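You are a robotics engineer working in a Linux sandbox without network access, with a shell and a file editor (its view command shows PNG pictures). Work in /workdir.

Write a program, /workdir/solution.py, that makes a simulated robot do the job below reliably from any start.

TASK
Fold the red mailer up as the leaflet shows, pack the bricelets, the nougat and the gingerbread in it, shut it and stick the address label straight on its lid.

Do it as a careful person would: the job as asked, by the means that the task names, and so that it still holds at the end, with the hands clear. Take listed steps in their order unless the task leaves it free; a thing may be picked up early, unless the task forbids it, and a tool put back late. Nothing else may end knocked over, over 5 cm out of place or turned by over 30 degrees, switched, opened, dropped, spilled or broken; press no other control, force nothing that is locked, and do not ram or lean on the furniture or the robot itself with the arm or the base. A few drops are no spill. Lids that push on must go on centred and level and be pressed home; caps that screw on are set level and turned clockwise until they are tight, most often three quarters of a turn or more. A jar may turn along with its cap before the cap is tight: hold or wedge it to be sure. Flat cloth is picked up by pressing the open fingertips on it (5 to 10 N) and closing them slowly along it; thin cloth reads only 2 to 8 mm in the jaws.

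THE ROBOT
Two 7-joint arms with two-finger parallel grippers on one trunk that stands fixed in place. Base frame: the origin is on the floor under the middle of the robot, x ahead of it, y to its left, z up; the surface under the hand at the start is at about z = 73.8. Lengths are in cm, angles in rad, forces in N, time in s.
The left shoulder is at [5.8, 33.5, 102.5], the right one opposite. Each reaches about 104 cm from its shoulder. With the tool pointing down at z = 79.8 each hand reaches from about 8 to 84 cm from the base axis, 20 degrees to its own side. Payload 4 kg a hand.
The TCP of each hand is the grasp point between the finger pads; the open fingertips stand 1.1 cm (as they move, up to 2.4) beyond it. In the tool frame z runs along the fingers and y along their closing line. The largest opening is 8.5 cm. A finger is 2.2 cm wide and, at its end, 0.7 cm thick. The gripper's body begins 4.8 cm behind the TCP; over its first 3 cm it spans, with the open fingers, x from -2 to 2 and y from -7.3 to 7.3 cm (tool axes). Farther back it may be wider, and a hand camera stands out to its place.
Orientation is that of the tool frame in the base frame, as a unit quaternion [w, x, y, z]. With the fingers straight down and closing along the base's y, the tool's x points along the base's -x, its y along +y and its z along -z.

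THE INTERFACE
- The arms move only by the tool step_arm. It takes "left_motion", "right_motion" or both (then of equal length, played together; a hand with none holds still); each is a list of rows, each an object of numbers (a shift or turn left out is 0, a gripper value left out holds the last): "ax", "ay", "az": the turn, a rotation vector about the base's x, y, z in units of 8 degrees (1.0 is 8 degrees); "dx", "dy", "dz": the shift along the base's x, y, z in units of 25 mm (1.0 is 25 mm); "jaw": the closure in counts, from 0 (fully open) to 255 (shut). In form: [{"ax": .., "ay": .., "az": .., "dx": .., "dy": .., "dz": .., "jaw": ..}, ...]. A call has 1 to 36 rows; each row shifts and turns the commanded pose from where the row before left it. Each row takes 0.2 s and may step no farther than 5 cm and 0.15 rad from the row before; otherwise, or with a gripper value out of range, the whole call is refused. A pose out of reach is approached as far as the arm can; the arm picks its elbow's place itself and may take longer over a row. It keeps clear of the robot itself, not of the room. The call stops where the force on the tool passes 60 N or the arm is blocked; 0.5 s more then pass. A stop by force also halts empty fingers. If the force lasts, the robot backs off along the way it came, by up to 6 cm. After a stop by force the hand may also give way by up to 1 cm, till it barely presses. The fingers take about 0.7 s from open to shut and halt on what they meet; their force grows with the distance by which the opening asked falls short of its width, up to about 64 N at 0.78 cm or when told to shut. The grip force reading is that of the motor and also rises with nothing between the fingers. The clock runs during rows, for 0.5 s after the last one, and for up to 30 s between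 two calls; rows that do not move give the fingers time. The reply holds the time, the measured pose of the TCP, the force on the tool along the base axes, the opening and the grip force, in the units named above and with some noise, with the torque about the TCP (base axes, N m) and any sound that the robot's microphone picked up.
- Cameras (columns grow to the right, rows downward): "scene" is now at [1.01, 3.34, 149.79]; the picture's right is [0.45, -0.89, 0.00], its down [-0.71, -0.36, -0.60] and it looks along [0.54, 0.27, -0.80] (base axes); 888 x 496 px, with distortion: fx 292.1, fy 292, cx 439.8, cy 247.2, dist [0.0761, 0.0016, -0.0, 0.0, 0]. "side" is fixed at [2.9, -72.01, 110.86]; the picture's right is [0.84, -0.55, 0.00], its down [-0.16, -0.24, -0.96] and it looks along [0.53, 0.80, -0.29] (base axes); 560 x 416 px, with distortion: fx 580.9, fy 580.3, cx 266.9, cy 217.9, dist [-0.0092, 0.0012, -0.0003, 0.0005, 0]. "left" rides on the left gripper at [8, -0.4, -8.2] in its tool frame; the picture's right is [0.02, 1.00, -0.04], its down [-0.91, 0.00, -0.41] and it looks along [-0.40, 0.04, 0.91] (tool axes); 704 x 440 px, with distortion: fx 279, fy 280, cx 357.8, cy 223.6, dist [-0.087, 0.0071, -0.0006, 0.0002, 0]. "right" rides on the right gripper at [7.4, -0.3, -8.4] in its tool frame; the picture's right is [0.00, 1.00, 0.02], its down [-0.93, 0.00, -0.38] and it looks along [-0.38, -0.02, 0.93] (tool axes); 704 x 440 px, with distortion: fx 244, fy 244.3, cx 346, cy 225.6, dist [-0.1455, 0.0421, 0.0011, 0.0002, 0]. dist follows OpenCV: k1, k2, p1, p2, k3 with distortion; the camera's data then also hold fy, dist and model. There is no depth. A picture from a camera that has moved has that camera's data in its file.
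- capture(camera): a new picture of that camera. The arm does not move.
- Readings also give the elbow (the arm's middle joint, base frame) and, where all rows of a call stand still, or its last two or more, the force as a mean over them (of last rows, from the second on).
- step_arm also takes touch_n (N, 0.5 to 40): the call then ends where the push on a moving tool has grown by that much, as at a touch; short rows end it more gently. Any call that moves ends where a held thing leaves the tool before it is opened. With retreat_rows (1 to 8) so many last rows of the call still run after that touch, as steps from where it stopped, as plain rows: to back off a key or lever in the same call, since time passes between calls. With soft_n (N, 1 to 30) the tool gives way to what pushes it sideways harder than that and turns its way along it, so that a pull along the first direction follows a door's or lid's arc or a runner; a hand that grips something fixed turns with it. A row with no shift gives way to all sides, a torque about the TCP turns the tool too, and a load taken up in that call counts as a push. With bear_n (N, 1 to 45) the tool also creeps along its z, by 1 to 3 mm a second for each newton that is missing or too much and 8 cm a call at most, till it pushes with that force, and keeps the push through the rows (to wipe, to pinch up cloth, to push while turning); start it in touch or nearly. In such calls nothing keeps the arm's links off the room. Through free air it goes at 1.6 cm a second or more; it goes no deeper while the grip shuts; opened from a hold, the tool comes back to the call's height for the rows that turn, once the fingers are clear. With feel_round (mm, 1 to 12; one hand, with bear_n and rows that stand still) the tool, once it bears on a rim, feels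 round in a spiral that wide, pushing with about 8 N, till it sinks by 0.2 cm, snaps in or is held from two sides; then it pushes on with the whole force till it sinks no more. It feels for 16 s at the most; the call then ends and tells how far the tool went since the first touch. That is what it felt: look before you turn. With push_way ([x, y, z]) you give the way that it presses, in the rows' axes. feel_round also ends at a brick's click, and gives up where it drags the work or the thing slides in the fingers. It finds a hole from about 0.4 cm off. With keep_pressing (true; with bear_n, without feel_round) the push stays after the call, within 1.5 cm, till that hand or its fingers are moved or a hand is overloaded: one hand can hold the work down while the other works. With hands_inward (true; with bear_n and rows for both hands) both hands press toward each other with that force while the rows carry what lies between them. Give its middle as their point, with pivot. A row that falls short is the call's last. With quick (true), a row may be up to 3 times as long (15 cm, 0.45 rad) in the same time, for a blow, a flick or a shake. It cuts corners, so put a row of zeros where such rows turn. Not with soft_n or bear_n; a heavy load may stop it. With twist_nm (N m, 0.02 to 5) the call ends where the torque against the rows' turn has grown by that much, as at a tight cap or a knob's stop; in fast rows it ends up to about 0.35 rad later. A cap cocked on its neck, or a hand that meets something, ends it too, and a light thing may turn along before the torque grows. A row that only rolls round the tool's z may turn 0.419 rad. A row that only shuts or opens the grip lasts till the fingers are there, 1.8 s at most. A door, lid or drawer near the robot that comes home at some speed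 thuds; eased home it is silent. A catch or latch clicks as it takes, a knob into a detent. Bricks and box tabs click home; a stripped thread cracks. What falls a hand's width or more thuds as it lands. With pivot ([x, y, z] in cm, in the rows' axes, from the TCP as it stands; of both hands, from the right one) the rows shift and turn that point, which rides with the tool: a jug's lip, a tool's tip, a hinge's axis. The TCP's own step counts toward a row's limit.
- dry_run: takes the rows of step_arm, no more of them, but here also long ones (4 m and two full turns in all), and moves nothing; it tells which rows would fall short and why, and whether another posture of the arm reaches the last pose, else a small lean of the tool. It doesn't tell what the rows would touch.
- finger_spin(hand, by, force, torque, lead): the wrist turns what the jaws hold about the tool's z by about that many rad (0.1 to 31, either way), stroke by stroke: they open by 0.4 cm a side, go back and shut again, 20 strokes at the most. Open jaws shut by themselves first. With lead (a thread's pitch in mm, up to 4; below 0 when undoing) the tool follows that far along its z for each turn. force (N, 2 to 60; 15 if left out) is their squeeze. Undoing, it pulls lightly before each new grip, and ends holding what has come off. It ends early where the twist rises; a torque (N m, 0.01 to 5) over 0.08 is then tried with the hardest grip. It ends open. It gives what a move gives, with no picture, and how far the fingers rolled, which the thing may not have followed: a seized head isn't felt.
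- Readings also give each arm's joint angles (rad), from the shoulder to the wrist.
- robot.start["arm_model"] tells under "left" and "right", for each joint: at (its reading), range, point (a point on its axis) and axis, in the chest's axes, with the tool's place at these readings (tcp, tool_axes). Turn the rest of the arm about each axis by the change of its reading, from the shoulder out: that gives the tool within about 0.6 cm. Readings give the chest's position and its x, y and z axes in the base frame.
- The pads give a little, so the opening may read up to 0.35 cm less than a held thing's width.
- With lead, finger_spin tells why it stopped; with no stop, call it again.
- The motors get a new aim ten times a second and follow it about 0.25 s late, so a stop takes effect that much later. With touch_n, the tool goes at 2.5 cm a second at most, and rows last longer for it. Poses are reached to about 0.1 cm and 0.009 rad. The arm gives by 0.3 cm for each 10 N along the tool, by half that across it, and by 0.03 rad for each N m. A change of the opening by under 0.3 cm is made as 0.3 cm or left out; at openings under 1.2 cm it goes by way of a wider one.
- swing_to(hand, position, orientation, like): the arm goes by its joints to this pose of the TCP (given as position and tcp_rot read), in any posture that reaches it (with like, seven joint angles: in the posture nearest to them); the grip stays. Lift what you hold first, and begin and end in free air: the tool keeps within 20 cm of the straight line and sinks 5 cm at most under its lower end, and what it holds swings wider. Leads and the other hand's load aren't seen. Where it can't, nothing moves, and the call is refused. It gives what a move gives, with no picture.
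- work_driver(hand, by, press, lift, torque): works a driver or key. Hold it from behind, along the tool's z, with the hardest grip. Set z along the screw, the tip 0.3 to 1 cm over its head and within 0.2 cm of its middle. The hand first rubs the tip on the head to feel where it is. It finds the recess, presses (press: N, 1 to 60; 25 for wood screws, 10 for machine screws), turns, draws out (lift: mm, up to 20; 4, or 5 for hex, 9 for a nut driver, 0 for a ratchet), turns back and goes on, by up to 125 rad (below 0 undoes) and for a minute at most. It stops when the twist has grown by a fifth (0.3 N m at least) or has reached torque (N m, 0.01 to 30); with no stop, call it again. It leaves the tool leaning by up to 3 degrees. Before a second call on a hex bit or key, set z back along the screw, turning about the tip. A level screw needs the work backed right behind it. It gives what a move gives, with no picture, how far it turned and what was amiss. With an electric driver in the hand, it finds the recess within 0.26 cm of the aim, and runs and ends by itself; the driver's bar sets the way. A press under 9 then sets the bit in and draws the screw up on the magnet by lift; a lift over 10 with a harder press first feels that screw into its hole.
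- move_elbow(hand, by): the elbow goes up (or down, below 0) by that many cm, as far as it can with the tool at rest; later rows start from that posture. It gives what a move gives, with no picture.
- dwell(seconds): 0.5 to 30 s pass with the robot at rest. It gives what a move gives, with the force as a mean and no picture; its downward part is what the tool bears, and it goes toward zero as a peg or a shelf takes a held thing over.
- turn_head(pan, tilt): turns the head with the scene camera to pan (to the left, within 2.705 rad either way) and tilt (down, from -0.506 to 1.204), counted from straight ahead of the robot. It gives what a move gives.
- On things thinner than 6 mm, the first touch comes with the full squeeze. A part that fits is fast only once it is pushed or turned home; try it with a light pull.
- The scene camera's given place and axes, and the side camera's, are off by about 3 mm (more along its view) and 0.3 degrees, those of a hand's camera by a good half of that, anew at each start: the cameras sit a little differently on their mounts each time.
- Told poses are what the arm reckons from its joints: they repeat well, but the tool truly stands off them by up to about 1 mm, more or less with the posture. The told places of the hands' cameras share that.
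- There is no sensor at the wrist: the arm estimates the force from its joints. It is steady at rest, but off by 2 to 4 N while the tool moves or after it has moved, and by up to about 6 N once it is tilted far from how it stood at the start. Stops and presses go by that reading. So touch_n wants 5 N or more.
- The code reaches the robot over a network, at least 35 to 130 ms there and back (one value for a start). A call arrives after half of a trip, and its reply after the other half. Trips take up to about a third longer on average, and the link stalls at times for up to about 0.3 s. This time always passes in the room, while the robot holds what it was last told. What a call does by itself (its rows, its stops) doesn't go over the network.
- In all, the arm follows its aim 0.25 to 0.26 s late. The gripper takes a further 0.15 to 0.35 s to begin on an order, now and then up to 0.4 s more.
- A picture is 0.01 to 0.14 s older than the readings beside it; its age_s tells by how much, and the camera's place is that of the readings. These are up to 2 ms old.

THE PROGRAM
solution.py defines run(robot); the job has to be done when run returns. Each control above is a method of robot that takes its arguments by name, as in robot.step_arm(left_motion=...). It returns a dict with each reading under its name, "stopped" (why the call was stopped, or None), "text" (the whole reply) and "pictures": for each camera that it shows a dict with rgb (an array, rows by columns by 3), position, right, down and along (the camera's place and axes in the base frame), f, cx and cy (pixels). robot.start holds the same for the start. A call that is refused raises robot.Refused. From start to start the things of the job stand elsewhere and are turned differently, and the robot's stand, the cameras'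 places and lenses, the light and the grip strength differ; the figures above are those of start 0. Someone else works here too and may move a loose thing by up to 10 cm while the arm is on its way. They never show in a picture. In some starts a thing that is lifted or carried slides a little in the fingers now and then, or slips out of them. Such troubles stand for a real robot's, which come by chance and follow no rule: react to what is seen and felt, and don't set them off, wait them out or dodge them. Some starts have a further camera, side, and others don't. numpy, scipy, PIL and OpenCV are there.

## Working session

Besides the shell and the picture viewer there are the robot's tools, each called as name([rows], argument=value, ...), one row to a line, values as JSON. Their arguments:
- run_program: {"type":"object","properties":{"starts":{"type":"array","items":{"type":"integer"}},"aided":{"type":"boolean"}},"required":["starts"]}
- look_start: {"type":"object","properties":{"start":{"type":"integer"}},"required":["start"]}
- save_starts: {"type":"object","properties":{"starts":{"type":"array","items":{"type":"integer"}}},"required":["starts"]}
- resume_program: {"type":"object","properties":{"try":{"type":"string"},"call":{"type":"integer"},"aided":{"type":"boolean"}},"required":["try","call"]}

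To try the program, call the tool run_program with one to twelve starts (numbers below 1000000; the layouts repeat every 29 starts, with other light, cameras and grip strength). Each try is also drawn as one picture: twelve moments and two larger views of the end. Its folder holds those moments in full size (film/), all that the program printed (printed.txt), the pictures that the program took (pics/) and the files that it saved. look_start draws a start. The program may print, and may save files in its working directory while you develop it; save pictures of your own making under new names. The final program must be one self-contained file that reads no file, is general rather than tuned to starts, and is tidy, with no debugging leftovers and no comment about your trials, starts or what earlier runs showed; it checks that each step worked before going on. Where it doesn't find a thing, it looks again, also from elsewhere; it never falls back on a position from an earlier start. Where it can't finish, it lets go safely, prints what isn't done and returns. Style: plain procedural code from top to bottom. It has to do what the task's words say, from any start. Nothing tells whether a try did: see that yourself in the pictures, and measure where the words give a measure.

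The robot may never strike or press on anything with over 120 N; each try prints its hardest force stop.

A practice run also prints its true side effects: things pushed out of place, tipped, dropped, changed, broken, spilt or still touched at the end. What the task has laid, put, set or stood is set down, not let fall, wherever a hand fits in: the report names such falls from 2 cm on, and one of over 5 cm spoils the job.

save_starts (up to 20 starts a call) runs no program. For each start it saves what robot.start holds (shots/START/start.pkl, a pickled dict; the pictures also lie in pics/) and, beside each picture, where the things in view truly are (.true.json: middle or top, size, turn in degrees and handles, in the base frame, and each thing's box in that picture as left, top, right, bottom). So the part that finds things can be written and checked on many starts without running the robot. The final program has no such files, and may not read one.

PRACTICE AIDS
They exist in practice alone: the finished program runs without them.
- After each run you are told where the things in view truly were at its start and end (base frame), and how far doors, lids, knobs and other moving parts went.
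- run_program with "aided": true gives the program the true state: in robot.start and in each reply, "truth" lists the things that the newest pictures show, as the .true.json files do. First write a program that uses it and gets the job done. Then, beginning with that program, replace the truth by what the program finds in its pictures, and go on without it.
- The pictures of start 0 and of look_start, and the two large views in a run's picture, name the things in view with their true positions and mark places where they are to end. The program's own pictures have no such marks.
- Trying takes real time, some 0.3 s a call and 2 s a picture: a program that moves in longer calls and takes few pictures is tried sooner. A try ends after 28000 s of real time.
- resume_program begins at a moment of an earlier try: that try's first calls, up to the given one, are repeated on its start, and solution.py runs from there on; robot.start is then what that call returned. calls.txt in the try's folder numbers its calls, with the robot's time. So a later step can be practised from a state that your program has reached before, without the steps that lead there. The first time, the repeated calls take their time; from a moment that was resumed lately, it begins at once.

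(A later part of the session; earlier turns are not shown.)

```bash
cd /workdir && cat src/b_vision.py src/c_find.py
```

```text
# ---------------------------------------------------------------- seeing

def robot_spheres():
    """Spheres (x, y, z, radius) that cover both arms."""
    spheres = []
    for side in SIDES:
        tcp, tool = pose(side)
        half, tip = gap(side) / 2, finger_length(gap(side))
        parts = [(0, 0, -7, 3.2), (0, 0, -11, 4.6), (-3.5, 0, -10.3, 3.5), (8.4, 0, -10, 3), (5, 0, -16, 6.3)]
        parts += [(0, 0, z, 5.3) for z in span(-16, -31, 4)]
        for k in (-1, 1):
            parts += [(0, k * (half + 0.6), tip - back, 1.5) for back in (0.8, 2, 3.2)]
            parts += [(0, k * (half + 1.6), tip - 5.2, 2.6), (0, k * (4 + half / 5), -6.3, 3.1)]
        spheres += [(*(tcp + tool @ part[:3]), part[3]) for part in np.array(parts)]
        elbow = vec(*state.readings[HAND[side] + "_elbow"])
        for end in (tcp - 31 * tool[:, 2], shoulder(side)):
            spheres += [(*point, 6) for point in np.linspace(elbow, end, 10)]
    return np.array(spheres)


def look(*cameras):
    """New pictures, each with its camera's name and the arms' places."""
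    views = []
    for camera in cameras:
        name = HAND.get(camera, camera)
        view = dict(state.robot.capture(camera=name)["pictures"][name])
        view.update(name=name, rgb=np.asarray(view["rgb"], np.float32), spheres=robot_spheres())
        views.append(view)
    return views


def camera_pose(view, mounts):
    """The camera's place and axes, corrected for how it sits on its mount."""
    error = vec(*[mounts.get((view["name"], k), 0) for k in range(6)])
    axes = unit([view["right"], view["down"], view["along"]]).T
    return vec(*view["position"]) + axes @ error[:3], axes @ cv2.Rodrigues(np.radians(error[3:]))[0]


def sample(view, image, points):
    """An image's values at points of the camera frame, and whether they lie inside the picture."""
    depth = np.maximum(points[..., 2], 1e-3)
    x, y = points[..., 0] / depth, points[..., 1] / depth
    k1, k2, p1, p2, k3 = view.get("dist", np.zeros(5))
    r = np.minimum(x * x + y * y, 9)
    gain = 1 + r * (k1 + r * (k2 + r * k3))
    column = view["cx"] + view["f"] * (x * gain + 2 * p1 * x * y + p2 * (r + 2 * x * x))
    line = view["cy"] + view.get("fy", view["f"]) * (y * gain + p1 * (r + 2 * y * y) + 2 * p2 * x * y)
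    inside = (r < 3) & (1 + r * (3 * k1 + r * (5 * k2 + r * 7 * k3)) > 0.2)
    inside &= (column > 1) & (column < image.shape[1] - 2) & (line > 1) & (line < image.shape[0] - 2)
    return map_coordinates(image, [line, column], order=1, mode="nearest"), inside


def hidden(view, points):
    """Whether an arm stands before these points of the camera frame."""
    eye, axes = camera_pose(view, state.mounts)
    centres, radii = (view["spheres"][:, :3] - eye) @ axes, view["spheres"][:, 3]
    tangents = (centres ** 2).sum(1) - radii ** 2
    along = unit(points) @ centres.T
    nearer = along - radii < np.linalg.norm(points, axis=-1, keepdims=True)
    return ((tangents > 4) & (along > 0) & (along ** 2 > tangents) & nearer).any(-1)


def seen_at(view, image, points):
    """An image's values at points of the base frame; zero where the camera cannot see them."""
    eye, axes = camera_pose(view, state.mounts)
    points = (points - eye) @ axes
    values, inside = sample(view, image, points)
    return values * (inside & ~hidden(view, points))


def edges_in(view, polygons, mounts):
    """The polygons' edges in the camera frame: starts, ends, and inward normals of their planes of sight."""
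    eye, axes = camera_pose(view, mounts)
    starts = (np.vstack(polygons) - eye) @ axes
    ends = (np.vstack([part for p in polygons for part in (p[1:], p[:1])]) - eye) @ axes
    middles = (np.repeat([p.mean(0) for p in polygons], [len(p) for p in polygons], 0) - eye) @ axes
    normals = unit(np.cross(starts, ends))
    return starts, ends, normals * np.sign((normals * middles).sum(1, keepdims=True))


def covered(points, polygons, normals):
    """Whether the lines of sight through these points meet one of the convex polygons."""
    within = normals @ points.T > 0
    return np.any([part.all(0) for part in np.split(within, np.cumsum([len(p) for p in polygons])[:-1])], 0)


def match_area(views, colour, shape, guesses, spread, reach):
    """Moves a shape until it covers most of its colour and least of anything else."""
    middle = np.vstack(shape(guesses[0])).mean(0)
    grid = np.stack(np.meshgrid(*[np.linspace(-reach, reach, 81)] * 2), -1).reshape(-1, 2)
    samples = []
    for view in views:
        eye, axes = camera_pose(view, state.mounts)
        centre = (middle - eye) @ axes
        points = centre + grid @ frame(centre, (1, 0.4, 0))[:, :2].T
        values, inside = sample(view, colour(view), points)
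        inside &= ~hidden(view, 1.5 * points)
        samples.append((points[inside], values[inside]))

    def worth(place, guess):
        polygons = shape(place)
        total = -sum(((place[key] - guess[key]) / spread[key]) ** 2 for key in spread)
        for view, (points, values) in zip(views, samples):
            total += values[covered(points, polygons, edges_in(view, polygons, state.mounts)[2])].sum()
        return total

    results = []
    for guess in sorted(guesses, key=lambda g: -worth(g, g))[:3]:
        place, best = guess, worth(guess, guess)
        for size in (1, 1, 0.5, 0.5, 0.25, 0.25, 0.12):
            for key in spread:
                for sign in (-1, 1):
                    while True:
                        trial = {**place, key: place[key] + sign * size * spread[key]}
                        value = worth(trial, guess)
                        if value <= best:
                            break
                        place, best = trial, value
        results.append((best, place))
    return max(results, key=lambda result: result[0])[1]


def outline_offsets(view, image, polygons, mounts, reach):
    """Points along a shape's outline (edge, part of it, outward direction), and how far outside them its colour ends."""
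    starts, ends, normals = edges_in(view, polygons, mounts)
    counts = np.ceil(np.linalg.norm(ends - starts, axis=1) / 0.7).astype(int)
    edge = np.repeat(np.arange(len(counts)), counts)
    part = np.concatenate([(np.arange(n) + 0.5) / n for n in counts])[:, None]
    points, outward = starts[edge] + part * (ends - starts)[edge], -normals[edge]
    free = covered(points - 0.4 * outward, polygons, normals) & sample(view, image, points)[1]
    for away in (0.1, 0.7):
        free &= ~covered(points + away * outward, polygons, normals) & ~hidden(view, points + away * outward)
    points, outward = points[free], outward[free]
    steps = span(-reach - 0.5, reach + 0.5, 0.05)
    profiles, inside = sample(view, image, points[:, None] + steps[:, None] * outward[:, None])
    falls = np.maximum(-gaussian_filter1d(profiles, 2, order=1), 0) * inside
    peaks = steps[np.argmax(falls / (1 + (steps / reach) ** 2), 1)]
    falls = falls * (abs(steps - peaks[:, None]) < 0.45)
    offsets = falls @ steps / (falls.sum(1) + 1e-9)
    return edge[free], part[free], outward, np.where(falls.sum(1) > 0.6, offsets, np.inf)


def match_outline(views, colour, shape, guess, spread, reaches=(1.5, 1.0, 0.6, 0.4)):
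    """Lays a shape's outline exactly on its colour's edges. 'fit' is the share of the outline found there."""
    images = [colour(view) for view in views]
    place, keys = dict(guess), list(spread)
    for reach in reaches:
        trials = [place] + [{**place, key: place[key] + 0.01 * spread[key]} for key in keys]
        shapes = [shape(trial) for trial in trials]
        slopes, offsets = [], []
        for view, image in zip(views, images):
            edge, part, outward, offset = outline_offsets(view, image, shapes[0], {**state.mounts, **place}, reach)
            edges = [edges_in(view, polygons, {**state.mounts, **trial}) for trial, polygons in zip(trials, shapes)]
            moved = np.array([((a + part * (b - a)) * outward).sum(1) for a, b in ((e[0][edge], e[1][edge]) for e in edges)])
            slopes.append(100 * (moved[1:] - moved[0]).T)
            offsets.append(offset)
        slopes, offsets = np.vstack(slopes), np.concatenate(offsets)
        count = len(offsets)
        slopes, offsets = slopes[np.isfinite(offsets)], offsets[np.isfinite(offsets)]
        strayed = vec(*[(place[key] - guess[key]) / spread[key] for key in keys])
        change = np.zeros(len(keys))
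        for _ in range(6):
            weights = 10 / (1 + ((offsets - slopes @ change) / (0.6 * reach)) ** 2) ** 2
            change = np.linalg.solve((slopes.T * weights) @ slopes + np.eye(len(keys)), (slopes.T * weights) @ offsets - strayed)
        place.update({key: place[key] + step * spread[key] for key, step in zip(keys, change)})
        place["fit"] = (abs(offsets - slopes @ change) < 0.3).sum() / max(count, 20)
    return place


def placed(place, points):
    return np.asarray(points, float) @ turn(UP, place["yaw"]).T + vec(place["x"], place["y"], place["z"])


def shifted(place, shift, **changes):
    return {**place, **dict(zip("xyz", placed(place, shift))), **changes}


def apart(a, b):
    return np.hypot(a["x"] - b["x"], a["y"] - b["y"])


def rectangle(place):
    u, v = place["length"] / 2, place["width"] / 2
    return [placed(place, [(-u, -v, 0), (u, -v, 0), (u, v, 0), (-u, v, 0)])]


def level(z):
    """A half-centimetre grid of points over the table, at height z."""
    return np.stack(np.meshgrid(span(15, 95, 0.5), span(-70, 70, 0.5), [z]), -1)[:, :, 0]


def densest(points, values, size):
    """The point of such a grid with the highest values round it."""
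    x, y, z = points.reshape(-1, 3)[np.argmax(cv2.GaussianBlur(values.astype(np.float32), (0, 0), 2 * size))]
    return {"x": x, "y": y, "z": z}


def ratio(a, b, middle, width):
    """From -1 to 1 as a / b passes the middle value."""
    return np.clip(np.log((a + 3) / (b + 3) / middle) / width, -1, 1)


def channels(view):
    return cv2.split(cv2.GaussianBlur(view["rgb"], (0, 0), 0.6))


def red(view):
    r, g, _ = channels(view)
    return ratio(r, g, 1.66, 0.25)


def green(view):
    r, g, b = channels(view)
    return np.minimum(ratio(g, r, 1.1, 0.15), ratio(g, b, 1.0, 0.1))


def blue(view):
    r, g, b = channels(view)
    return np.minimum(ratio(b, r, 1.2, 0.3), ratio(b, g, 1.02, 0.15))


def pale_at(place):
    """The colour of a pale rectangle: nearer in brightness to its inside than to what lies round it."""
    def pale(view):
        _, g, b = channels(view)
        corners = rectangle(place)[0]
        rim = np.vstack([np.linspace(a, b, 20) for a, b in zip(corners, np.roll(corners, 1, 0))]) - corners.mean(0)
        inner = seen_at(view, g + b, corners.mean(0) + 0.7 * rim)
        outer = seen_at(view, g + b, corners.mean(0) + rim + 3 * unit(rim))
        inner, outer = np.percentile(inner, 80) + 1, np.percentile(outer, 80) + 1
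        return ratio(g + b, max(inner, 1.2 * outer) + outer, 0.5, 0.12)
    return pale


# ---------------------------------------------------------------- the mailer's shape

def across(*rows):
    """A symmetric outline from its right half."""
    return list(rows) + [(-u, v) for u, v in reversed(rows)]


def mailer_panels():
    """Each panel of the flat blank: the panel it hangs on, a point and the axis of its crease, its outline."""
    panels = {
        "floor": (None, (0, 0), X, across((9.3, -5.85), (9.3, 5.85))),
        "front": ("floor", (0, -5.85), -X, across((9.07, -12.95), (9.07, -5.85))),
        "back": ("floor", (0, 5.85), X, across((9.07, 5.85), (9.07, 13.05))),
        "lid": ("back", (0, 13.05), X, across((8.5, 13.05), (8.5, 24.45))),
        "tuck": ("lid", (0, 24.45), X, across((8.05, 24.45), (8, 29.3), (7.45, 30.6), (6.1, 31.15))),
    }
    ear = [(9.07, 6.1), (14.45, 6.2), (14.45, 11.25), (11.9, 12.7), (9.07, 12.85)]
    wing = [(8.5, 13.3), (10.3, 13.65), (12.55, 15.15), (14.8, 18), (14.8, 21.7), (8.5, 24.1)]
    for side in SIDES:
        for name, parent, u, outline in (
                ("front ear", "front", 9.07, [(u, -v) for u, v in ear]),
                ("back ear", "back", 9.07, ear),
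                ("wing", "lid", 8.5, wing),
                ("outer", "floor", 9.3, [(9.3, -5.85), (16.5, -5.85), (16.5, 5.85), (9.3, 5.85)]),
                ("top", ("outer", side), 16.5, [(16.5, -5.6), (17, -5.6), (17, 5.6), (16.5, 5.6)]),
                ("inner", ("top", side), 17, [(17, -5.6), (24, -5.25), (24, 5.25), (17, 5.6)])):
            panels[name, side] = (parent, (side * u, 0), -side * Y, [(side * a, b) for a, b in outline])
    return {name: (parent, vec(*point, CARD / 2), axis, np.array([(*p, CARD / 2) for p in outline]))
            for name, (parent, point, axis, outline) in panels.items()}


PANELS = mailer_panels()


def mailer(place):
    """The panels' outlines in the base frame, for a place and the creases' angles."""
    poses = {None: (turn(UP, place["yaw"]), vec(place["x"], place["y"], place["z"]))}
    polygons = []
    for name, (parent, point, axis, outline) in PANELS.items():
        axes, origin = poses[parent]
        folded = axes @ turn(axis, place.get(name, 0))
        poses[name] = folded, origin + (axes - folded) @ point
        polygons.append(outline @ folded.T + poses[name][1])
    return polygons


# ---------------------------------------------------------------- finding things

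CARTONS = {"bricelets": (12.5, 5.2), "nougat": (11.5, 4.0), "gingerbread": (10.0, 5.5)}
COLOURS = {"nougat": green, "gingerbread": blue}
CARTON_HEIGHT = 1.6
FEEDER_HEIGHT = 7.5
BAND = 1.7


def local(place, points):
    """Base-frame points in a place's own frame."""
    return (np.asarray(points) - placed(place, (0, 0, 0))) @ turn(UP, place["yaw"])


def on_table(points):
    """Whether points lie over the table's free part, in front of the leaflet."""
    points = local(state.edge, points)
    return (abs(points[..., 0]) < 54) & (points[..., 1] > 0) & (points[..., 1] < 44 + 6 * (abs(points[..., 0]) > 28))


def paleness(view, points):
    """How much brighter than the table round it each grid point is."""
    _, g, b = channels(view)
    bright = seen_at(view, (g + b) / 2, points)
    usable = on_table(points) & (bright > 0) & (seen_at(view, red(view), points) < -0.5)
    weight = usable.astype(np.float32)
    for _ in range(3):
        table = cv2.GaussianBlur(bright * weight, (0, 0), 16) / (cv2.GaussianBlur(weight, (0, 0), 16) + 1e-6) + 1
        weight = (usable & (abs(bright / table - 1) < 0.2)).astype(np.float32)
    return np.where(usable, bright / table - 1, 0)


def find_blank(view):
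    points = level(state.table)
    spot = densest(points, np.maximum(seen_at(view, red(view), points), 0), 9)
    guesses = [{**spot, "x": spot["x"] + 5 * sin(yaw), "y": spot["y"] - 5 * cos(yaw), "yaw": yaw, **dict.fromkeys(PANELS, 0)}
               for yaw in range(-270, 90, 15)]
    spread = {"x": 3, "y": 3, "yaw": 10}
    return match_outline([view], red, mailer, match_area([view], red, mailer, guesses, spread, 40), {**spread, "z": 1})


def find_edge(view, blank):
    """The table's front edge: the first long line before the mailer where the picture turns darker."""
    depths = span(8, 30, 0.25)
    grid = np.stack(np.meshgrid(-depths, span(-50, 50, 1), [0]), -1)[:, :, 0][..., [1, 0, 2]]
    image = sum(channels(view)) * (red(view) < -0.3)
    yaws = span(-105, -75, 0.5)
    falls = []
    for yaw in yaws:
        bright = seen_at(view, image, placed({**blank, "yaw": yaw}, grid))
        seen = (bright[:, :-3] > 0) & (bright[:, 3:] > 0)
        falls.append((ratio(bright[:, :-3], bright[:, 3:], 1, 0.2) * seen).sum(0) / (seen.sum(0) + 10))
    falls = np.array(falls)
    first = np.argmax(falls.max(0) > 0.6 * falls.max())
    best, depth = np.unravel_index(np.argmax(falls[:, first:first + 8]), falls[:, first:first + 8].shape)
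    x, y, z = placed({**blank, "yaw": yaws[best]}, (0, 0.6 - depths[first + depth], 0))
    return {"x": x, "y": y, "z": z, "yaw": yaws[best], "fit": falls.max()}


def spot_carton(name, view):
    """A carton's rough place from one picture."""
    points = level(state.table + CARTON_HEIGHT)
    length, width = CARTONS[name]
    colour = COLOURS.get(name)
    values = seen_at(view, colour(view), points) if colour else 3 * paleness(view, points)
    away = np.linalg.norm(local(state.label, points)[..., :2] - (0, 3), axis=-1) > 16
    guess = {**densest(points, np.clip(values, 0, 1) * on_table(points) * away, 2.5), "length": length, "width": width}
    colour = colour or pale_at({**guess, "yaw": 0, "length": 6, "width": 6})
    guesses = [{**guess, "yaw": yaw} for yaw in range(0, 180, 15)]
    return measure_carton(name, view, match_area([view], colour, rectangle, guesses, {"x": 2, "y": 2, "yaw": 10}, 12))


def measure_carton(name, view, guess):
    colour = COLOURS.get(name) or pale_at(guess)
    place = match_outline([view], colour, rectangle, guess, {"x": 1, "y": 1, "yaw": 10, "length": 0.8, "width": 0.4})
    a, b, c, d = rectangle(place)[0]
    filled = (seen_at(view, colour(view), np.linspace(np.linspace(a, b, 25), np.linspace(d, c, 25), 15)) > 0).mean()
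    sized = np.allclose((place["length"], place["width"]), CARTONS[name], rtol=0.1, atol=1.2)
    return {**place, "fit": place["fit"] * (filled > 0.3) * sized}


def spot_label(view):
    """The label's white part, found with the red band and the dark feeder behind it."""
    points = level(state.table + FEEDER_HEIGHT)
    pale = np.clip(paleness(view, points), -0.5, 0.5).astype(np.float32)
    redness = (seen_at(view, red(view), points) > 0).astype(np.float32)
    offsets = np.stack(np.meshgrid(span(-12, 12, 0.5), span(-12, 12, 0.5), [0]), -1)[:, :, 0]
    results = []
    for yaw in range(-180, 1, 6):
        u, v, _ = np.moveaxis(offsets @ turn(UP, yaw), -1, 0)
        white, band, feeder = [1.0 * ((abs(u) < 5) & (v > a) & (v < b)) for a, b in ((-3.7, 3.7), (3.7, 5.5), (5.5, 10))]
        scores = cv2.filter2D(pale, -1, white - feeder) + cv2.filter2D(redness, -1, 2 * band - feeder)
        results.append((scores.max(), yaw, *points.reshape(-1, 3)[np.argmax(scores)]))
    _, yaw, x, y, z = max(results)
    return measure_label([view], {"x": x, "y": y, "z": z, "yaw": yaw, "length": 10, "width": 9.1 - BAND})


def measure_label(views, guess):
    spread = {"x": 2, "y": 2, "yaw": 20}
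    place = match_area(views, pale_at(guess), rectangle, [guess], spread, 12)
    return match_outline(views, pale_at(place), rectangle, place, {**spread, "z": 0.05, "length": 0.2, "width": 0.2})
```

```bash
cd /workdir && cat src/d_prep.py; cat dev/lg dev/ed.py dev/grips; ls runs | tail -20
```

```text
def locate(creases=None, hands=(), others=({},)):
    """Measures the mailer's place and these creases' angles anew; others are states that it may be in as well."""
    spread = {"x": 1.5, "y": 1.5, "yaw": 4, **(creases or {})}
    guesses = [{**box, "x": box["x"] + dx, "y": box["y"] + dy}
               for box in ({**state.box, **other} for other in others) for dx in (0, -6, 6) for dy in (0, -6, 6)]
    for cameras, least in ((hands, 0.6), (SIDES, 0.4)):
        views = look("scene", *cameras)
        place = match_outline(views, red, mailer, match_area(views, red, mailer, guesses, spread, 36), spread)
        if place["fit"] > least:
            moved = apart(place, state.box) + abs(place["yaw"] - state.box["yaw"]) / 6
            state.box = place
            work_at(place)
            return moved
    raise Trouble("the mailer is not seen as it should be")


# ---------------------------------------------------------------- getting ready

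def go_home():
    move({side: [home(side)] for side in SIDES})


def look_round(find, what):
    """Looks for a thing with the head's camera, then with the head turned, then with the hands' cameras."""
    for pan, camera in ((0, "scene"), (0.35, "scene"), (-0.35, "scene"), (0, LEFT), (0, RIGHT)):
        if pan:
            read(state.robot.turn_head(pan=pan, tilt=1.0))
        view = look(camera)[0]
        if pan:
            read(state.robot.turn_head(pan=0, tilt=1.0))
        place = find(view)
        if place["fit"] > 0.6:
            return place
    raise Trouble(f"the {what} is not in sight")


def calibrate():
    """Feels the table's height and finds, on the flat blank, how the cameras sit on their mounts."""
    for _ in range(3):
        state.box = look_round(find_blank, "mailer")
        x, y, z = placed(state.box, (0, 5, 0))
        work_at({"x": min(x, 58), "y": y, "z": z, "yaw": -90})
        views = []
        for u, v, height, camera in ((14, -3, 27, 180), (12, 0, 17, 90), (13, 6, 24, 0)):
            move({side: [at((side * u, v, height), down(side * camera), OPEN)] for side in SIDES})
            views += look(*SIDES)
        side = LEFT if y > 0 else RIGHT
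        work_at(state.box)
        move({side: [at((side * 2, 0, 12), down(0), OPEN)], -side: [home(-side)]})
        go(side, at((side * 2, 0, 3), down(0), OPEN))
        touched = go(side, at((side * 2, 0, -2.5), down(0), OPEN), step=0.2, touch_n=8)
        height = state.origin[2] + fingertips(side)[2] - CARD
        go(side, here(side, (0, 0, 12)), home(side))
        if touched and locate() < 0.3:
            spread = {(name, k): size * error for name, size in (("scene", 1), ("left", 0.6), ("right", 0.6))
                      for k, error in enumerate((0.3, 0.3, 0.8, 0.3, 0.3, 0.3))}
            guess = {**state.box, "z": height, **dict.fromkeys(spread, 0)}
            place = match_outline(views + look("scene"), red, mailer, guess, {"x": 3, "y": 3, "yaw": 10, **spread},
                                  (2.5, 1.5, 1.0, 0.6, 0.4))
            if place["fit"] > 0.7:
                state.mounts = {key: place.pop(key) for key in spread}
                state.box, state.table = place, height
                return
    raise Trouble("the flat mailer could not be measured")


def survey():
    read(state.robot.turn_head(pan=0, tilt=1.0))
    state.aim = {side: (*pose(side), OPEN) for side in SIDES}
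    for side in sorted(SIDES, key=lambda s: abs(pose(s)[0][1])):
        swing_home(side)
    calibrate()
    state.edge = look_round(lambda view: find_edge(view, state.box), "table's edge")
    state.label = look_round(spot_label, "label")
    state.cartons = {name: look_round(lambda view: spot_carton(name, view), name) for name in CARTONS}


def choose_places():
    """Where to start the fold over the table's edge and where to go on: clear of the feeder, midway between the arms."""
    edge = state.edge
    feeder = local(edge, placed(state.label, [(u, v, 0) for u in (-6, 6) for v in (-2, 10.6)]))[:, 0].max()
    cartons = min(local(edge, rectangle(carton)[0])[:, 0].min() for carton in state.cartons.values())
    middle, depth, _ = local(edge, (53, 0, 0))
    u = max(feeder + 29.5, np.clip(cartons - 26.5, middle - 6, middle))
    state.overhang = dict(zip("xyz", placed(edge, (u, 8.5, 0))), yaw=edge["yaw"])
    state.bench = dict(zip("xyz", placed(edge, (u, max(depth, 10), 0))), yaw=-90)


def next_push(box):
    """Where the next push takes the blank toward the table's edge, and the point and outward direction that each hand pushes at."""
    u, v, _ = local(state.overhang, placed(box, (0, 0, 0)))
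    yaw = wrap(box["yaw"] - state.overhang["yaw"])
    spots = {side: (vec(side * 15.9, 5.85, 0), Y) for side in SIDES}
    if v > 1 and abs(yaw) < 3 * v:
        u, v, yaw = u + v * sin(yaw / 2), 0, 0
    elif v > 1 and yaw > 0:
        u, v = u + v * sin(yaw) / cos(yaw), 0
    elif abs(yaw) > 4:
        spots = {side: (vec(side * 14.45, -7.6 if side * yaw > 0 else 9.6, 0), side * X) for side in SIDES}
        pivot = np.clip(np.clip(u / sin(yaw), *(v - vec(6.5, -1)) / (1 - cos(yaw))), -4, 16)
        u, v, yaw = u - pivot * sin(yaw), v - pivot * (1 - cos(yaw)), 0
    else:
        return None, None
    return dict(zip("xyz", placed(state.overhang, (u, v, 0))), yaw=state.overhang["yaw"] + yaw), spots


def way_to(goal, start):
    """Places on the arc from one place to another."""
    yaw, shift = wrap(goal["yaw"] - start["yaw"]) + 1e-6, local(start, placed(goal, (0, 0, 0)))
    return [dict(zip("xyz", placed(start, turn(UP, (f - 1) * yaw / 2) @ shift * sin(f * yaw / 2) / sin(yaw / 2))),
                 yaw=start["yaw"] + f * yaw) for f in span(0, 1, 0.1)]


def distance_to(polygons):
    """A function that tells how near a rectangle comes to these polygons, seen from above."""
    free = np.ones((400, 400), np.uint8)
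    for polygon in polygons:
        cv2.fillConvexPoly(free, np.round(2 * polygon[:, :2] + (100, 200)).astype(np.int32), 0)
    distances = cv2.distanceTransform(free, cv2.DIST_L2, 5) / 2

    def distance(place):
        corners = rectangle(place)[0][:, :2]
        cells = np.round(2 * np.linspace(corners, np.roll(corners, 1, 0), 12) + (100, 200)).astype(int).clip(0, 399)
        return distances[cells[..., 1], cells[..., 0]].min()
    return distance


def make_room():
    """Sets aside the cartons that lie on the blank or in its way."""
    choose_places()
    way = [state.box]
    while goal := next_push(way[-1])[0]:
        way += way_to(goal, way[-1])
    way += way_to(state.overhang, way[-1])
    swept = [panel for place in way for panel in mailer(place)]
    flaps = {"length": 49, "width": 12}
    swept += [rectangle({**place, "length": 36, "width": 20})[0] for place in way]
    swept += rectangle({**state.overhang, **flaps, "width": 34})
    swept += [rectangle({**place, **flaps})[0] for place in way_to(state.bench, state.overhang)]
    from_mailer = distance_to(swept)
    for name in CARTONS:
        for _ in range(4):
            carton = state.cartons[name]
            if from_mailer(carton) > 1:
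                break
            from_others = distance_to_others(name)
            spots = [{**carton, "x": carton["x"] + dx, "y": carton["y"] + dy, "yaw": yaw, "cost": np.hypot(dx, dy) + cost}
                     for dx in range(-12, 30, 2) for dy in range(-24, 1, 2) for yaw, cost in ((carton["yaw"], 0), (0, 5))]
            spots = (spot for spot in sorted(spots, key=lambda s: s["cost"])
                     if from_mailer(spot) > 3 and from_others(spot) > 3.5 and on_table(rectangle(spot)[0] - 4 * X).all())
            spot = next(spots, None)
            if spot is None:
                break
            set_aside(name, spot)


#!/bin/bash
# dev/lg RUN START STEP [pattern] : log of that step (ALL=1: from that step on)
f=$(ls -d /workdir/runs/*$1_start$2)/log.txt
if [ -n "$ALL" ]; then e='$'; else e="/^STEP $(($3+1)) /"; fi
sed -n "/^STEP $3 /,${e}p" $f | grep -v '^  \|^$\|Traceback\|let_go' | grep -E "${4:-.}" | sed -E 's/\[[-0-9., ]{40,}\]//g; s/ t0 / /; s/-0([ )])/0\1/g' | cut -c1-${W:-165}
def sub(f,*pairs):
    import glob
    f=glob.glob(f'/workdir/src/{f}_*.py')[0] if len(f)==1 else f
    s=open(f).read()
    for a,b in pairs:
        assert a in s,(f,a)
        s=s.replace(a,b)
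    open(f,'w').write(s)
def put(f,name,text):
    """replace the top-level function `name` by text"""
    import glob,re
    f=glob.glob(f'/workdir/src/{f}_*.py')[0]; s=open(f).read()
    m=re.search(r'^def '+name+r'\(.*?(?=^[^\s)]|\Z)',s,re.M|re.S); assert m,name
    open(f,'w').write(s[:m.start()]+(text.strip('\n')+'\n\n\n' if text.strip() else '')+s[m.end():])
#!/usr/bin/env python3
import sys,re,glob
for f in sorted(glob.glob(f'/workdir/runs/{sys.argv[1]}_*/log.txt')):
    print(f.split('start')[1][:-8],end=':'); last=None
    for l in open(f):
        if l[:4] in('=bri','=nou','=gin'):
            m=re.search(r'\[\S+ (\S+),',l); last=l[1]+(m[1] if m else '')
        elif ' squeeze:' in l:
            if last: print(' |',last,end=' '); last=None
            print(re.search(r'g(\S+/\S+)',l)[1].replace('/0.0','').replace('/0.1',''),end=' ')
        elif 'heard' in l and 'click' not in l: print('<'+l[6:].strip()+'>',end=' ')
        elif 'peel_label' in l and 0<float(re.search(r' g(\S+)/',l)[1])+.01<0.5: print('L'+re.search(r' g(\S+/\S+)',l)[1],end=' ')
    print()
050_start5
050_start6
050_start7
050_start8
050_start9
051_start30
051_start4
051_start5
052_start2
053_start2
054_start31
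054_start32
054_start34
054_start35
054_start36
054_start37
054_start39
054_start40
055_start31
056_start32
```

```bash
cd /workdir && W=200 dev/lg 056 32 7 | head -50; ls runs/056_start32 | head -30
```

```text
STEP 7 pack ('bricelets',) call 224 t 416.1  
#225 pick:842 R(41.6 -13.4 11.9) g8.52/0.0 F(1 0 0) | (-0.1 0.3 0.0) 0 lbe=90 lfe=90 liw=91 low=90 lwt=89
=bricelets x=40.42 y=-30.12 z=75.45 length=12.3 width=5.13 yaw=84.4 fit=1.00 | err (0.0 -0.0 0.8) -0.6 [12.5, 5.2, 1.7] t0
#227 pick:854 R(36.0 -12.4 3.8) g6.52/0.1 F(1 -1 0) | (-0.1 0.3 0.0) 0 lwt=89 rbe=90 rfe=90 riw=91 row=90 rwt=88
=bricelets x=40.33 y=-30.03 z=75.45 length=12.1 width=4.94 yaw=83.7 fit=0.94 | err (-0.1 0.1 0.8) -1.3 [12.5, 5.2, 1.7] t0
#229 pick:856 R(36.0 -12.3 0.7) g6.52/0.0 F(0 0 0) | (-0.1 0.3 0.0) 0 lwt=89 rbe=90 rfe=90 riw=91 row=90 rwt=88
#230 gauge:818 R(36.0 -12.3 0.6) g5.84/0.1 F(1 0 0) | (-0.1 0.3 0.0) 0 lwt=89 rbe=90 rfe=90 riw=91 row=90 rwt=88
#231 gauge:820 R(36.1 -11.5 0.6) g5.84/0.1 F(0 0 0) | (-0.1 0.3 0.0) 0 lwt=89 rbe=90 rfe=90 riw=91 row=90 rwt=88
=bricelets x=40.95 y=-30.24 z=75.45 length=12.3 width=5.05 yaw=83.7 fit=1.00 | err (-0.0 -0.0 0.8) -0.3 [12.5, 5.2, 1.7] t0
#233 gauge:820 R(35.9 -13.2 0.6) g5.84/0.1 F(1 1 0) | (-0.1 0.3 0.0) 0 lwt=89 rfe=90 riw=91 row=90 rwt=88
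=bricelets x=39.86 y=-30.13 z=75.45 length=12.3 width=5.06 yaw=84.1 fit=1.00 | err (-0.0 -0.0 0.8) 0.1 [12.5, 5.2, 1.7] t0
#235 squeeze:831 R(35.9 -12.9 0.3) g5.44/0.1 F(1 0 0) | (-0.1 0.3 0.0) 0 lwt=89 rbe=90 rfe=90 riw=91 row=90 rwt=88
#236 squeeze:832 R(35.9 -12.9 0.3) g5.16/8.2 F(1 0 0) | (-0.1 0.3 0.0) 0 lwt=89 rbe=90 rfe=90 riw=91 row=90 rwt=88
#237 pick:858 R(35.9 -12.9 3.1) g5.16/8.2 F(0 0 -1) | (-0.1 0.3 0.0) 0 lwt=89 rbe=90 rfe=90 riw=91 row=90 rwt=88
#238 pack:909 R(27.1 -2.0 3.6) g5.16/7.7 F(0 -1 0) | (-0.1 0.3 0.0) 0 fw=90 rbe=90 rfe=90 riw=91 row=90 rwt=88
=box x=52.35 y=6.02 yaw=-89.3 back=90.8 lid=-3.4 tuck=0.0 fit=0.95 | (-0.1 0.3 0.0) 0 fw=90 rbe=90 rfe=90 riw=91 row=90 rwt=88
#240 lay_in:882 R(18.1 -2.0 9.5) g5.16/8.1 F(2 -1 0) | (-0.1 0.3 0.0) 0 bw=89 fw=90 rbe=90 rfe=90 riw=91 row=90 rwt=88
#241 lay_in:882 R(-0.1 -1.9 9.6) g5.16/8.1 F(2 0 0) | (-0.1 0.3 0.0) 0 bw=89 fw=90 lfe=90 liw=91 low=90 lwt=89 rfe=90 riw=91 rwt=88
#242 lay_in:882 R(-0.0 -0.3 7.0) g5.16/7.8 F(0 0 0) | (-0.1 0.3 0.0) 0 bw=89 fw=90 liw=91 low=90 lwt=89 rfe=90 riw=91 row=90 rwt=88
#243 lay_in:885 R(-0.1 0.6 5.6) g5.16/8.1 F(1 -1 -1) | (-0.1 0.3 0.2) 0 t1 bw=89 fw=90 lbe=90 liw=91 low=90 lwt=89 riw=91 row=90 rwt=88
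#244 lay_in:886 R(-0.1 0.7 1.5) g5.16/8.6 F(1 1 2) | (-0.1 0.3 0.1) 0 bw=88 fw=88 lbe=90 lfe=90 liw=91 low=90 rbe=90 rfe=90 riw=91 row=90
#245 lay_in:888 R(-0.1 0.6 1.5) g5.76/0.0 F(0 0 0) | (-0.1 0.2 0.1) 0 bw=87 fw=86 lbe=90 lfe=90 liw=91 low=90 rbe=90 rfe=90 riw=91 row=90
#246 lay_in:891 R(0.1 -2.0 12.0) g5.76/0.0 F(1 0 -1) | (-0.2 -2.5 10.6) 0 t2 bw=87 fw=86 lbe=90 liw=91 low=90 rbe=90 rfe=90 riw=91 row=90 rwt=88
#247 lay_in:892 R(6.0 -1.9 11.4) g6.88/0.0 F(1 -2 0) | (5.6 -2.4 10.1) 0 t4 bw=82 fw=82 lbe=90 liw=101 low=90 rbe=90 rfe=90 riw=101 row=90 rwt=78
#249 pack:913 R(26.1 -2.1 11.7) g7.52/0.1 F(3 -1 1) | (25.6 -2.6 10.4) 0 t4 bw=80 fw=80 lbe=89 liw=105 low=89 rbe=89 rfe=89 riw=106 row=89 rwt=53
STEP 8 pack ('nougat',) call 249 t 449.5  
calls.txt
film
film.png
joints.txt
log.txt
pics
printed.txt
solution.py
spheres.pkl
state5.pkl
state6.pkl
state7.pkl
state8.pkl
```

```bash
cd /workdir && dev/grips 054; for s in 31 32 34; do W=170 ALL=1 dev/lg 054 $s 7 'lay_in|STOP' | head -26; echo; done
```

```text
31: | b5.2 5.45 5.05/5.6  | n3.9 4.12 3.53/6.9  | b5.2 5.41 5.05/6.0  | n3.9 4.09 3.60/1.7  | g6.0 6.11 5.78/8.2 L0.03/71.3 L0.03/71.7 
32: | b5.2 5.44 5.16/7.3  | g5.7 5.92 5.64/12.4  | b5.2 5.40 5.16/8.8  | n3.7 3.72 3.64/17.3  | g5.7 5.84 5.64/12.3 L0.32/0.0 L0.28/0.1 L0.04/35.8 L0.00/33.9 
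34: | n3.9 4.03/0.2 3.83/15.1  | b5.2 5.39 5.16/11.6  | n3.9 4.09 3.83/13.2  | g5.5 5.68 5.48/15.2 L0.32/0.1 L0.23/0.1 L0.03/56.0 L0.03/56.3 
35: | b5.2 5.44 5.17/5.8  | n3.8 3.99/0.2 3.76/7.8  | g5.6 5.80 5.56/8.3 L0.32/0.1 L0.21/0.0 L0.04/28.4 L0.04/28.3 
36: | g5.4 5.72 5.36/6.2  | b5.2 5.40 5.12/10.4  | n3.9 4.16 3.80/8.2  | g5.4 5.72 5.28/21.7 <heard: crack>  | g5.4 5.80 5.20 5.48 5.00 5.28 4.88/7.4 L0.28/0.1 L0.04/22.7 L0.04/22.8 
37:
39: | b5.2 5.45 5.05/7.4  | n3.9 4.12 3.73/7.4  | g5.6 5.80 5.45/8.9 L0.20/0.2 L0.25/0.5 L0.05/83.9 L0.05/84.7 
40: | n3.9 4.12 3.79/14.5  | b5.2 5.40 5.12/15.4  | n3.9 4.12 3.79/20.8  | g5.9 6.01 5.75/18.7 L0.28/0.1 L0.20/0.0 L0.04/84.7 L0.04/84.8 
#240 lay_in:881 R(18.1 -2.0 9.4) g5.02/5.5 F(-1 -1 1) | (-0.1 0.2 0.2) 0 bw=85 fw=90 rbe=90 rfe=90 riw=97 row=90 rwt=82
#241 lay_in:881 R(0.0 -2.0 9.4) g5.02/5.1 F(-2 0 0) | (-0.1 0.2 0.2) 0 bw=85 fw=90 lfe=90 liw=101 lwt=79 rfe=90 riw=97 row=90 rwt=82
#242 lay_in:881 R(-0.1 -0.3 7.1) g5.05/5.6 F(0 0 0) | (-0.1 0.2 0.2) 0 bw=85 fw=90 lfe=90 liw=101 low=90 lwt=79 riw=97 row=90 rwt=82
#243 lay_in:884 R(-0.0 0.6 5.6) g5.05/6.0 F(1 2 0) | (-0.1 0.2 0.2) 0 bw=85 fw=90 lbe=90 liw=101 low=90 lwt=79 riw=97 row=90 rwt=82
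#244 lay_in:885 R(0.0 0.7 1.5) g5.05/6.4 F(-1 1 -1) | (-0.1 0.2 0.2) 0 bw=85 fw=87 lbe=90 lfe=90 liw=100 low=90 rbe=90 rfe=90 riw=97 row=90
#245 lay_in:887 R(0.0 0.7 1.6) g5.87/0.1 F(-1 1 0) | (-0.1 0.2 0.2) 0 bw=85 fw=83 lbe=90 liw=100 low=90 lwt=79 rbe=90 riw=97 row=90 rwt=82
#246 lay_in:890 R(-0.0 -1.9 11.9) g5.87/0.1 F(-2 2 0) | (-0.1 0.2 0.2) 0 bw=85 fw=83 lfe=90 liw=100 lwt=79 rfe=90 riw=97 rwt=82
#247 lay_in:891 R(6.0 -2.0 11.9) g8.48/0.0 F(0 1 0) | (-0.1 0.2 0.2) 0 bw=85 fw=83 rbe=90 rfe=90 riw=97 row=90 rwt=82
#265 lay_in:881 R(18.1 -2.0 9.5) g3.60/1.4 F(-2 0 -2) | (-0.1 0.3 0.2) 0 bw=85 fw=83 rbe=90 rfe=90 riw=97 row=90 rwt=82
#266 lay_in:881 R(0.1 -1.9 9.5) g3.60/1.5 F(-1 1 -2) | (-0.1 0.3 0.2) 0 bw=85 fw=83 lfe=90 liw=100 lwt=79 rfe=90 riw=97 row=90 rwt=82
#267 lay_in:881 R(-0.1 -0.3 7.0) g3.60/1.3 F(0 1 -1) | (-0.1 0.3 0.2) 0 bw=85 fw=83 lfe=90 liw=100 low=90 lwt=79 riw=97 row=90 rwt=82
#268 lay_in:884 R(0.0 0.2 5.5) g3.60/1.9 F(-1 1 -1) | (-0.1 0.3 0.2) 0 bw=85 fw=83 liw=100 low=90 lwt=79 rfe=90 riw=97 row=90 rwt=82
#269 lay_in:885 R(-0.1 0.1 2.6) g3.60/1.2 F(0 1 -2) | (-0.1 0.3 0.2) 0 bw=85 fw=83 lfe=90 liw=100 low=90 lwt=79 rfe=90 riw=97 row=90 rwt=82
#270 lay_in:887 R(-0.1 0.1 2.8) g4.52/0.1 F(-1 0 -1) | (-0.1 0.3 0.2) 0 bw=85 fw=83 lfe=90 liw=100 low=90 lwt=79 rfe=90 riw=97 row=90 rwt=82
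#271 lay_in:890 R(0.0 -2.0 12.0) g4.52/0.1 F(-2 2 0) | (-0.1 0.3 0.2) 0 bw=85 fw=83 lfe=90 liw=100 lwt=79 rfe=90 riw=97 rwt=82
#272 lay_in:891 R(5.9 -2.0 12.0) g8.51/0.2 F(-2 2 1) | (-0.1 0.3 0.2) 0 bw=85 fw=83 rbe=90 rfe=90 riw=97 row=90 rwt=82
#290 lay_in:881 R(17.9 -2.0 9.6) g5.78/7.9 F(-1 2 -1) | (-0.1 0.3 0.2) 0 bw=85 fw=83 rbe=90 rfe=90 riw=97 row=90 rwt=82
#291 lay_in:881 R(0.0 -2.0 9.5) g5.78/7.9 F(0 2 -1) | (-0.1 0.3 0.2) 0 bw=85 fw=83 lfe=90 liw=100 lwt=79 rfe=90 riw=97 row=90 rwt=82
#292 lay_in:881 R(-0.0 -0.3 7.0) g5.78/8.1 F(-1 0 -1) | (-0.1 0.3 0.2) 0 bw=85 fw=83 liw=100 low=90 lwt=79 rfe=90 riw=97 row=90 rwt=82
#293 lay_in:884 R(0.0 0.2 5.5) g5.78/8.2 F(-1 0 -1) | (-0.1 0.3 0.2) 0 bw=85 fw=83 liw=100 low=90 lwt=79 rfe=90 riw=97 row=90 rwt=82
#294 lay_in:885 R(-0.0 0.2 4.3) g5.78/8.2 F(-1 2 -1) | (-0.1 0.3 0.2) 0 bw=85 fw=83 lfe=90 liw=100 low=90 lwt=79 riw=97 row=90 rwt=82
#295 lay_in:887 R(-0.0 0.2 4.6) g6.60/0.1 F(-1 2 0) | (-0.1 0.3 0.2) 0 bw=85 fw=84 lfe=90 liw=100 low=90 lwt=79 riw=97 row=90 rwt=82
#296 lay_in:890 R(0.0 -2.0 12.1) g6.60/0.0 F(-2 0 0) | (-0.1 0.3 0.2) 0 bw=85 fw=84 lfe=90 liw=100 lwt=79 rfe=90 riw=97 rwt=82
#297 lay_in:891 R(6.0 -2.0 12.0) g8.51/0.0 F(0 2 -1) | (-0.1 0.3 0.2) 0 bw=85 fw=84 rbe=90 rfe=90 riw=97 row=90 rwt=82

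#256 lay_in:881 R(18.1 -2.1 9.5) g5.16/8.7 F(2 0 0) | (0.0 0.3 0.0) 0 bw=89 fw=90 rbe=90 rfe=90 riw=99 row=90 rwt=80
#257 lay_in:881 R(-0.0 -2.0 9.6) g5.16/8.7 F(0 -1 -1) | (0.0 0.3 0.0) 0 bw=89 fw=90 lfe=90 liw=97 low=90 lwt=82 rfe=90 riw=99 rwt=80
#258 lay_in:881 R(0.0 -0.3 7.1) g5.16/8.2 F(1 0 -1) | (0.0 0.3 0.0) 0 bw=89 fw=90 lfe=90 liw=97 low=90 lwt=82 riw=99 row=90 rwt=80
#259 lay_in:884 R(-0.0 0.7 5.6) g5.16/9.1 F(1 -1 0) | (0.0 0.3 0.2) 0 t2 bw=89 fw=90 lbe=90 liw=97 low=90 lwt=82 riw=99 row=90 rwt=80
#260 lay_in:885 R(-0.0 0.6 1.4) g5.16/8.3 F(1 0 -1) | (0.0 0.2 0.0) 0 bw=87 fw=87 lbe=90 lfe=90 liw=97 low=90 rbe=90 rfe=90 riw=99 row=90
#261 lay_in:887 R(-0.0 0.7 1.6) g5.80/0.0 F(1 -1 0) | (0.0 0.2 0.0) 0 bw=86 fw=86 lbe=90 lfe=90 liw=97 low=90 lwt=82 rbe=90 riw=98 row=90
#262 lay_in:890 R(0.0 -2.0 12.0) g5.80/0.0 F(0 0 1) | (0.0 0.2 0.0) 0 bw=86 fw=86 lfe=90 liw=97 lwt=82 rfe=90 riw=98 rwt=81
#263 lay_in:891 R(6.0 -2.0 12.0) g8.52/0.1 F(1 0 1) | (0.0 0.2 0.0) 0 bw=86 fw=86 rbe=90 rfe=90 riw=98 row=90 rwt=81
#281 lay_in:881 R(18.0 -2.0 9.5) g3.64/17.2 F(0 0 0) | (0.0 0.2 0.0) 0 bw=86 fw=86 rbe=90 rfe=90 riw=98 row=90 rwt=81
#282 lay_in:881 R(0.0 -2.0 9.5) g3.64/17.2 F(1 2 1) | (0.0 0.2 0.0) 0 bw=86 fw=86 lfe=90 liw=97 lwt=82 rfe=90 riw=98 row=90 rwt=81
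#283 lay_in:881 R(0.0 -0.4 7.1) g3.64/17.3 F(0 1 0) | (0.0 0.2 0.0) 0 bw=86 fw=86 liw=97 low=90 lwt=82 rfe=90 riw=98 row=90 rwt=81
#284 lay_in:884 R(-0.1 0.2 5.4) g3.64/17.1 F(0 0 -1) | (0.0 0.2 0.0) 0 bw=86 fw=86 lfe=90 liw=97 low=90 lwt=82 riw=98 row=90 rwt=81
#285 lay_in:885 R(0.0 0.2 2.7) g3.64/16.8 F(1 -1 1) | (0.0 0.2 0.0) 0 bw=86 fw=86 lfe=90 liw=97 low=90 lwt=82 rfe=90 riw=98 row=90 rwt=81
#286 lay_in:887 R(0.0 0.2 2.9) g4.16/0.0 F(1 -1 1) | (0.0 0.2 0.0) 0 bw=86 fw=86 lfe=90 liw=97 low=90 lwt=82 rfe=90 riw=98 row=90 rwt=81
#287 lay_in:890 R(-0.1 -2.0 11.9) g4.16/0.0 F(0 2 1) | (0.0 0.2 0.0) 0 bw=86 fw=86 lfe=90 liw=97 lwt=82 rfe=90 riw=98 rwt=81
#288 lay_in:891 R(6.0 -2.0 12.0) g8.48/0.0 F(1 -1 0) | (0.0 0.2 0.0) 0 bw=86 fw=86 rbe=90 rfe=90 riw=98 row=90 rwt=81
#306 lay_in:881 R(18.0 -2.0 9.6) g5.64/11.9 F(0 0 -1) | (0.0 0.3 0.0) 0 bw=86 fw=86 rbe=90 rfe=90 riw=98 row=90 rwt=81
#307 lay_in:881 R(0.0 -2.0 9.5) g5.64/12.0 F(1 0 1) | (0.0 0.3 0.0) 0 bw=86 fw=86 lfe=90 liw=97 lwt=82 rfe=90 riw=98 row=90 rwt=81
#308 lay_in:881 R(-0.1 -0.4 7.1) g5.64/12.0 F(1 0 0) | (0.0 0.3 0.0) 0 bw=86 fw=86 lfe=90 liw=97 low=90 lwt=82 riw=98 row=90 rwt=81
#309 lay_in:884 R(0.0 0.2 5.6) g5.64/11.8 F(0 -1 1) | (0.0 0.3 0.0) 0 bw=86 fw=86 liw=97 low=90 lwt=82 rfe=90 riw=98 row=90 rwt=81
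#310 lay_in:885 R(0.1 0.2 4.4) g5.64/12.0 F(0 0 0) | (0.0 0.3 0.0) 0 bw=86 fw=86 liw=97 low=90 lwt=82 rfe=90 riw=98 row=90 rwt=81
#311 lay_in:887 R(0.0 0.1 4.5) g6.32/0.1 F(0 0 1) | (0.0 0.3 0.0) 0 bw=86 fw=86 liw=97 low=90 lwt=82 rfe=90 riw=98 row=90 rwt=81
#312 lay_in:890 R(0.0 -2.1 12.0) g6.32/0.1 F(0 0 0) | (0.0 0.3 0.0) 0 bw=86 fw=86 lfe=90 liw=97 lwt=82 rfe=90 riw=98 rwt=81
#313 lay_in:891 R(6.0 -2.0 12.0) g8.52/0.0 F(1 0 1) | (0.0 0.3 0.0) 0 bw=86 fw=86 rbe=90 rfe=90 riw=98 row=90 rwt=81

#217 lay_in:881 R(18.1 -2.0 9.6) g5.16/11.2 F(0 1 1) | (0.0 0.5 0.0) 1 bw=86 fw=84 rbe=90 rfe=90 riw=97 row=90 rwt=82
#218 lay_in:881 R(0.0 -2.0 9.5) g5.16/11.0 F(1 0 2) | (0.0 0.5 0.0) 1 bw=86 fw=84 lfe=90 liw=97 low=90 lwt=82 rfe=90 riw=97 rwt=82
#219 lay_in:881 R(-0.0 -0.3 7.1) g5.16/11.1 F(0 1 1) | (0.0 0.5 0.0) 1 bw=86 fw=84 lfe=90 liw=97 low=90 lwt=82 riw=97 row=90 rwt=82
#220 lay_in:884 R(0.0 0.7 5.5) g5.16/11.7 F(2 0 1) | (0.0 0.5 0.0) 1 bw=86 fw=84 liw=97 low=90 lwt=82 rbe=90 riw=97 row=90 rwt=82
#221 lay_in:885 R(-0.0 0.7 1.4) g5.16/10.9 F(0 1 3) | (0.0 0.5 0.0) 1 bw=86 fw=84 lbe=90 lfe=90 liw=97 low=90 lwt=82 rbe=90 riw=97 row=90
#222 lay_in:887 R(0.0 0.7 1.6) g5.89/0.1 F(0 1 3) | (0.0 0.4 0.0) 1 bw=86 fw=84 lbe=90 lfe=90 liw=97 low=90 lwt=82 rbe=90 riw=97 row=90
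#223 lay_in:890 R(0.1 -2.1 12.0) g5.89/0.0 F(-1 1 2) | (0.0 0.4 0.0) 1 bw=86 fw=84 lfe=90 liw=97 lwt=82 rfe=90 riw=97 rwt=82
#224 lay_in:891 R(5.9 -2.1 12.0) g8.47/0.1 F(1 2 1) | (0.0 0.4 0.0) 1 bw=86 fw=84 rbe=90 rfe=90 riw=97 row=90 rwt=82
#242 lay_in:881 R(18.0 -2.0 9.5) g3.83/12.8 F(1 1 1) | (0.0 0.4 0.0) 1 bw=86 fw=84 rbe=90 rfe=90 riw=97 row=90 rwt=82
#243 lay_in:881 R(0.0 -2.0 9.5) g3.83/12.6 F(0 1 2) | (0.0 0.4 0.0) 1 bw=86 fw=84 lfe=90 liw=97 low=90 lwt=82 rfe=90 riw=97 rwt=82
#244 lay_in:881 R(-0.0 -0.2 7.0) g3.83/13.1 F(-1 0 1) | (0.0 0.4 0.0) 1 bw=86 fw=84 lfe=90 liw=97 low=90 lwt=82 riw=97 row=90 rwt=82
#245 lay_in:884 R(0.0 0.2 5.5) g3.83/13.0 F(0 0 1) | (0.0 0.4 0.0) 1 bw=86 fw=84 lfe=90 liw=97 low=90 lwt=82 riw=97 row=90 rwt=82
#246 lay_in:885 R(0.0 0.1 2.7) g3.83/13.1 F(1 -1 1) | (0.0 0.4 0.0) 1 bw=86 fw=84 lfe=90 liw=97 low=90 lwt=82 rfe=90 riw=97 row=90 rwt=82
#247 lay_in:887 R(0.0 0.1 2.8) g4.47/0.0 F(1 -1 2) | (0.0 0.4 0.0) 1 bw=86 fw=84 lfe=90 liw=97 low=90 lwt=82 rfe=90 riw=97 row=90 rwt=82
#248 lay_in:890 R(-0.0 -2.1 12.0) g4.47/0.1 F(0 2 1) | (0.0 0.4 0.0) 1 bw=86 fw=84 lfe=90 liw=97 lwt=82 rfe=90 riw=97 rwt=82
#249 lay_in:891 R(6.0 -2.0 12.0) g8.47/0.1 F(0 2 2) | (0.0 0.4 0.0) 1 bw=86 fw=84 rbe=90 rfe=90 riw=97 row=90 rwt=82
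#267 lay_in:881 R(17.9 -1.9 9.6) g5.48/14.4 F(1 0 -1) | (0.0 0.4 0.0) 1 bw=86 fw=84 rbe=90 rfe=90 riw=97 row=90 rwt=82
#268 lay_in:881 R(0.0 -2.0 9.5) g5.48/14.3 F(1 0 1) | (0.0 0.4 0.0) 1 bw=86 fw=84 lfe=90 liw=97 lwt=82 rfe=90 riw=97 row=90 rwt=82
#269 lay_in:881 R(0.0 -0.3 7.1) g5.48/15.0 F(0 1 1) | (0.0 0.4 0.0) 1 bw=86 fw=84 liw=97 low=90 lwt=82 rfe=90 riw=97 row=90 rwt=82
#270 lay_in:884 R(-0.0 0.2 5.6) g5.48/15.0 F(-1 2 0) | (0.0 0.4 0.0) 1 bw=86 fw=84 lfe=90 liw=97 low=90 lwt=82 riw=97 row=90 rwt=82
#271 lay_in:885 R(0.0 0.2 4.3) g5.48/14.7 F(0 2 0) | (0.0 0.4 0.0) 1 bw=86 fw=84 liw=97 low=90 lwt=82 rfe=90 riw=97 row=90 rwt=82
#272 lay_in:887 R(0.1 0.2 4.5) g6.12/0.0 F(0 2 0) | (0.0 0.4 0.0) 1 bw=86 fw=84 liw=97 low=90 lwt=82 rfe=90 riw=97 row=90 rwt=82
#273 lay_in:890 R(0.0 -2.0 12.1) g6.12/0.0 F(-1 0 1) | (0.0 0.4 0.0) 1 bw=86 fw=84 lfe=90 liw=97 lwt=82 rfe=90 riw=97 rwt=82
#274 lay_in:891 R(6.0 -1.9 12.0) g8.53/0.0 F(1 -1 2) | (0.0 0.4 0.0) 1 bw=86 fw=84 rbe=90 rfe=90 riw=97 row=90 rwt=82
```

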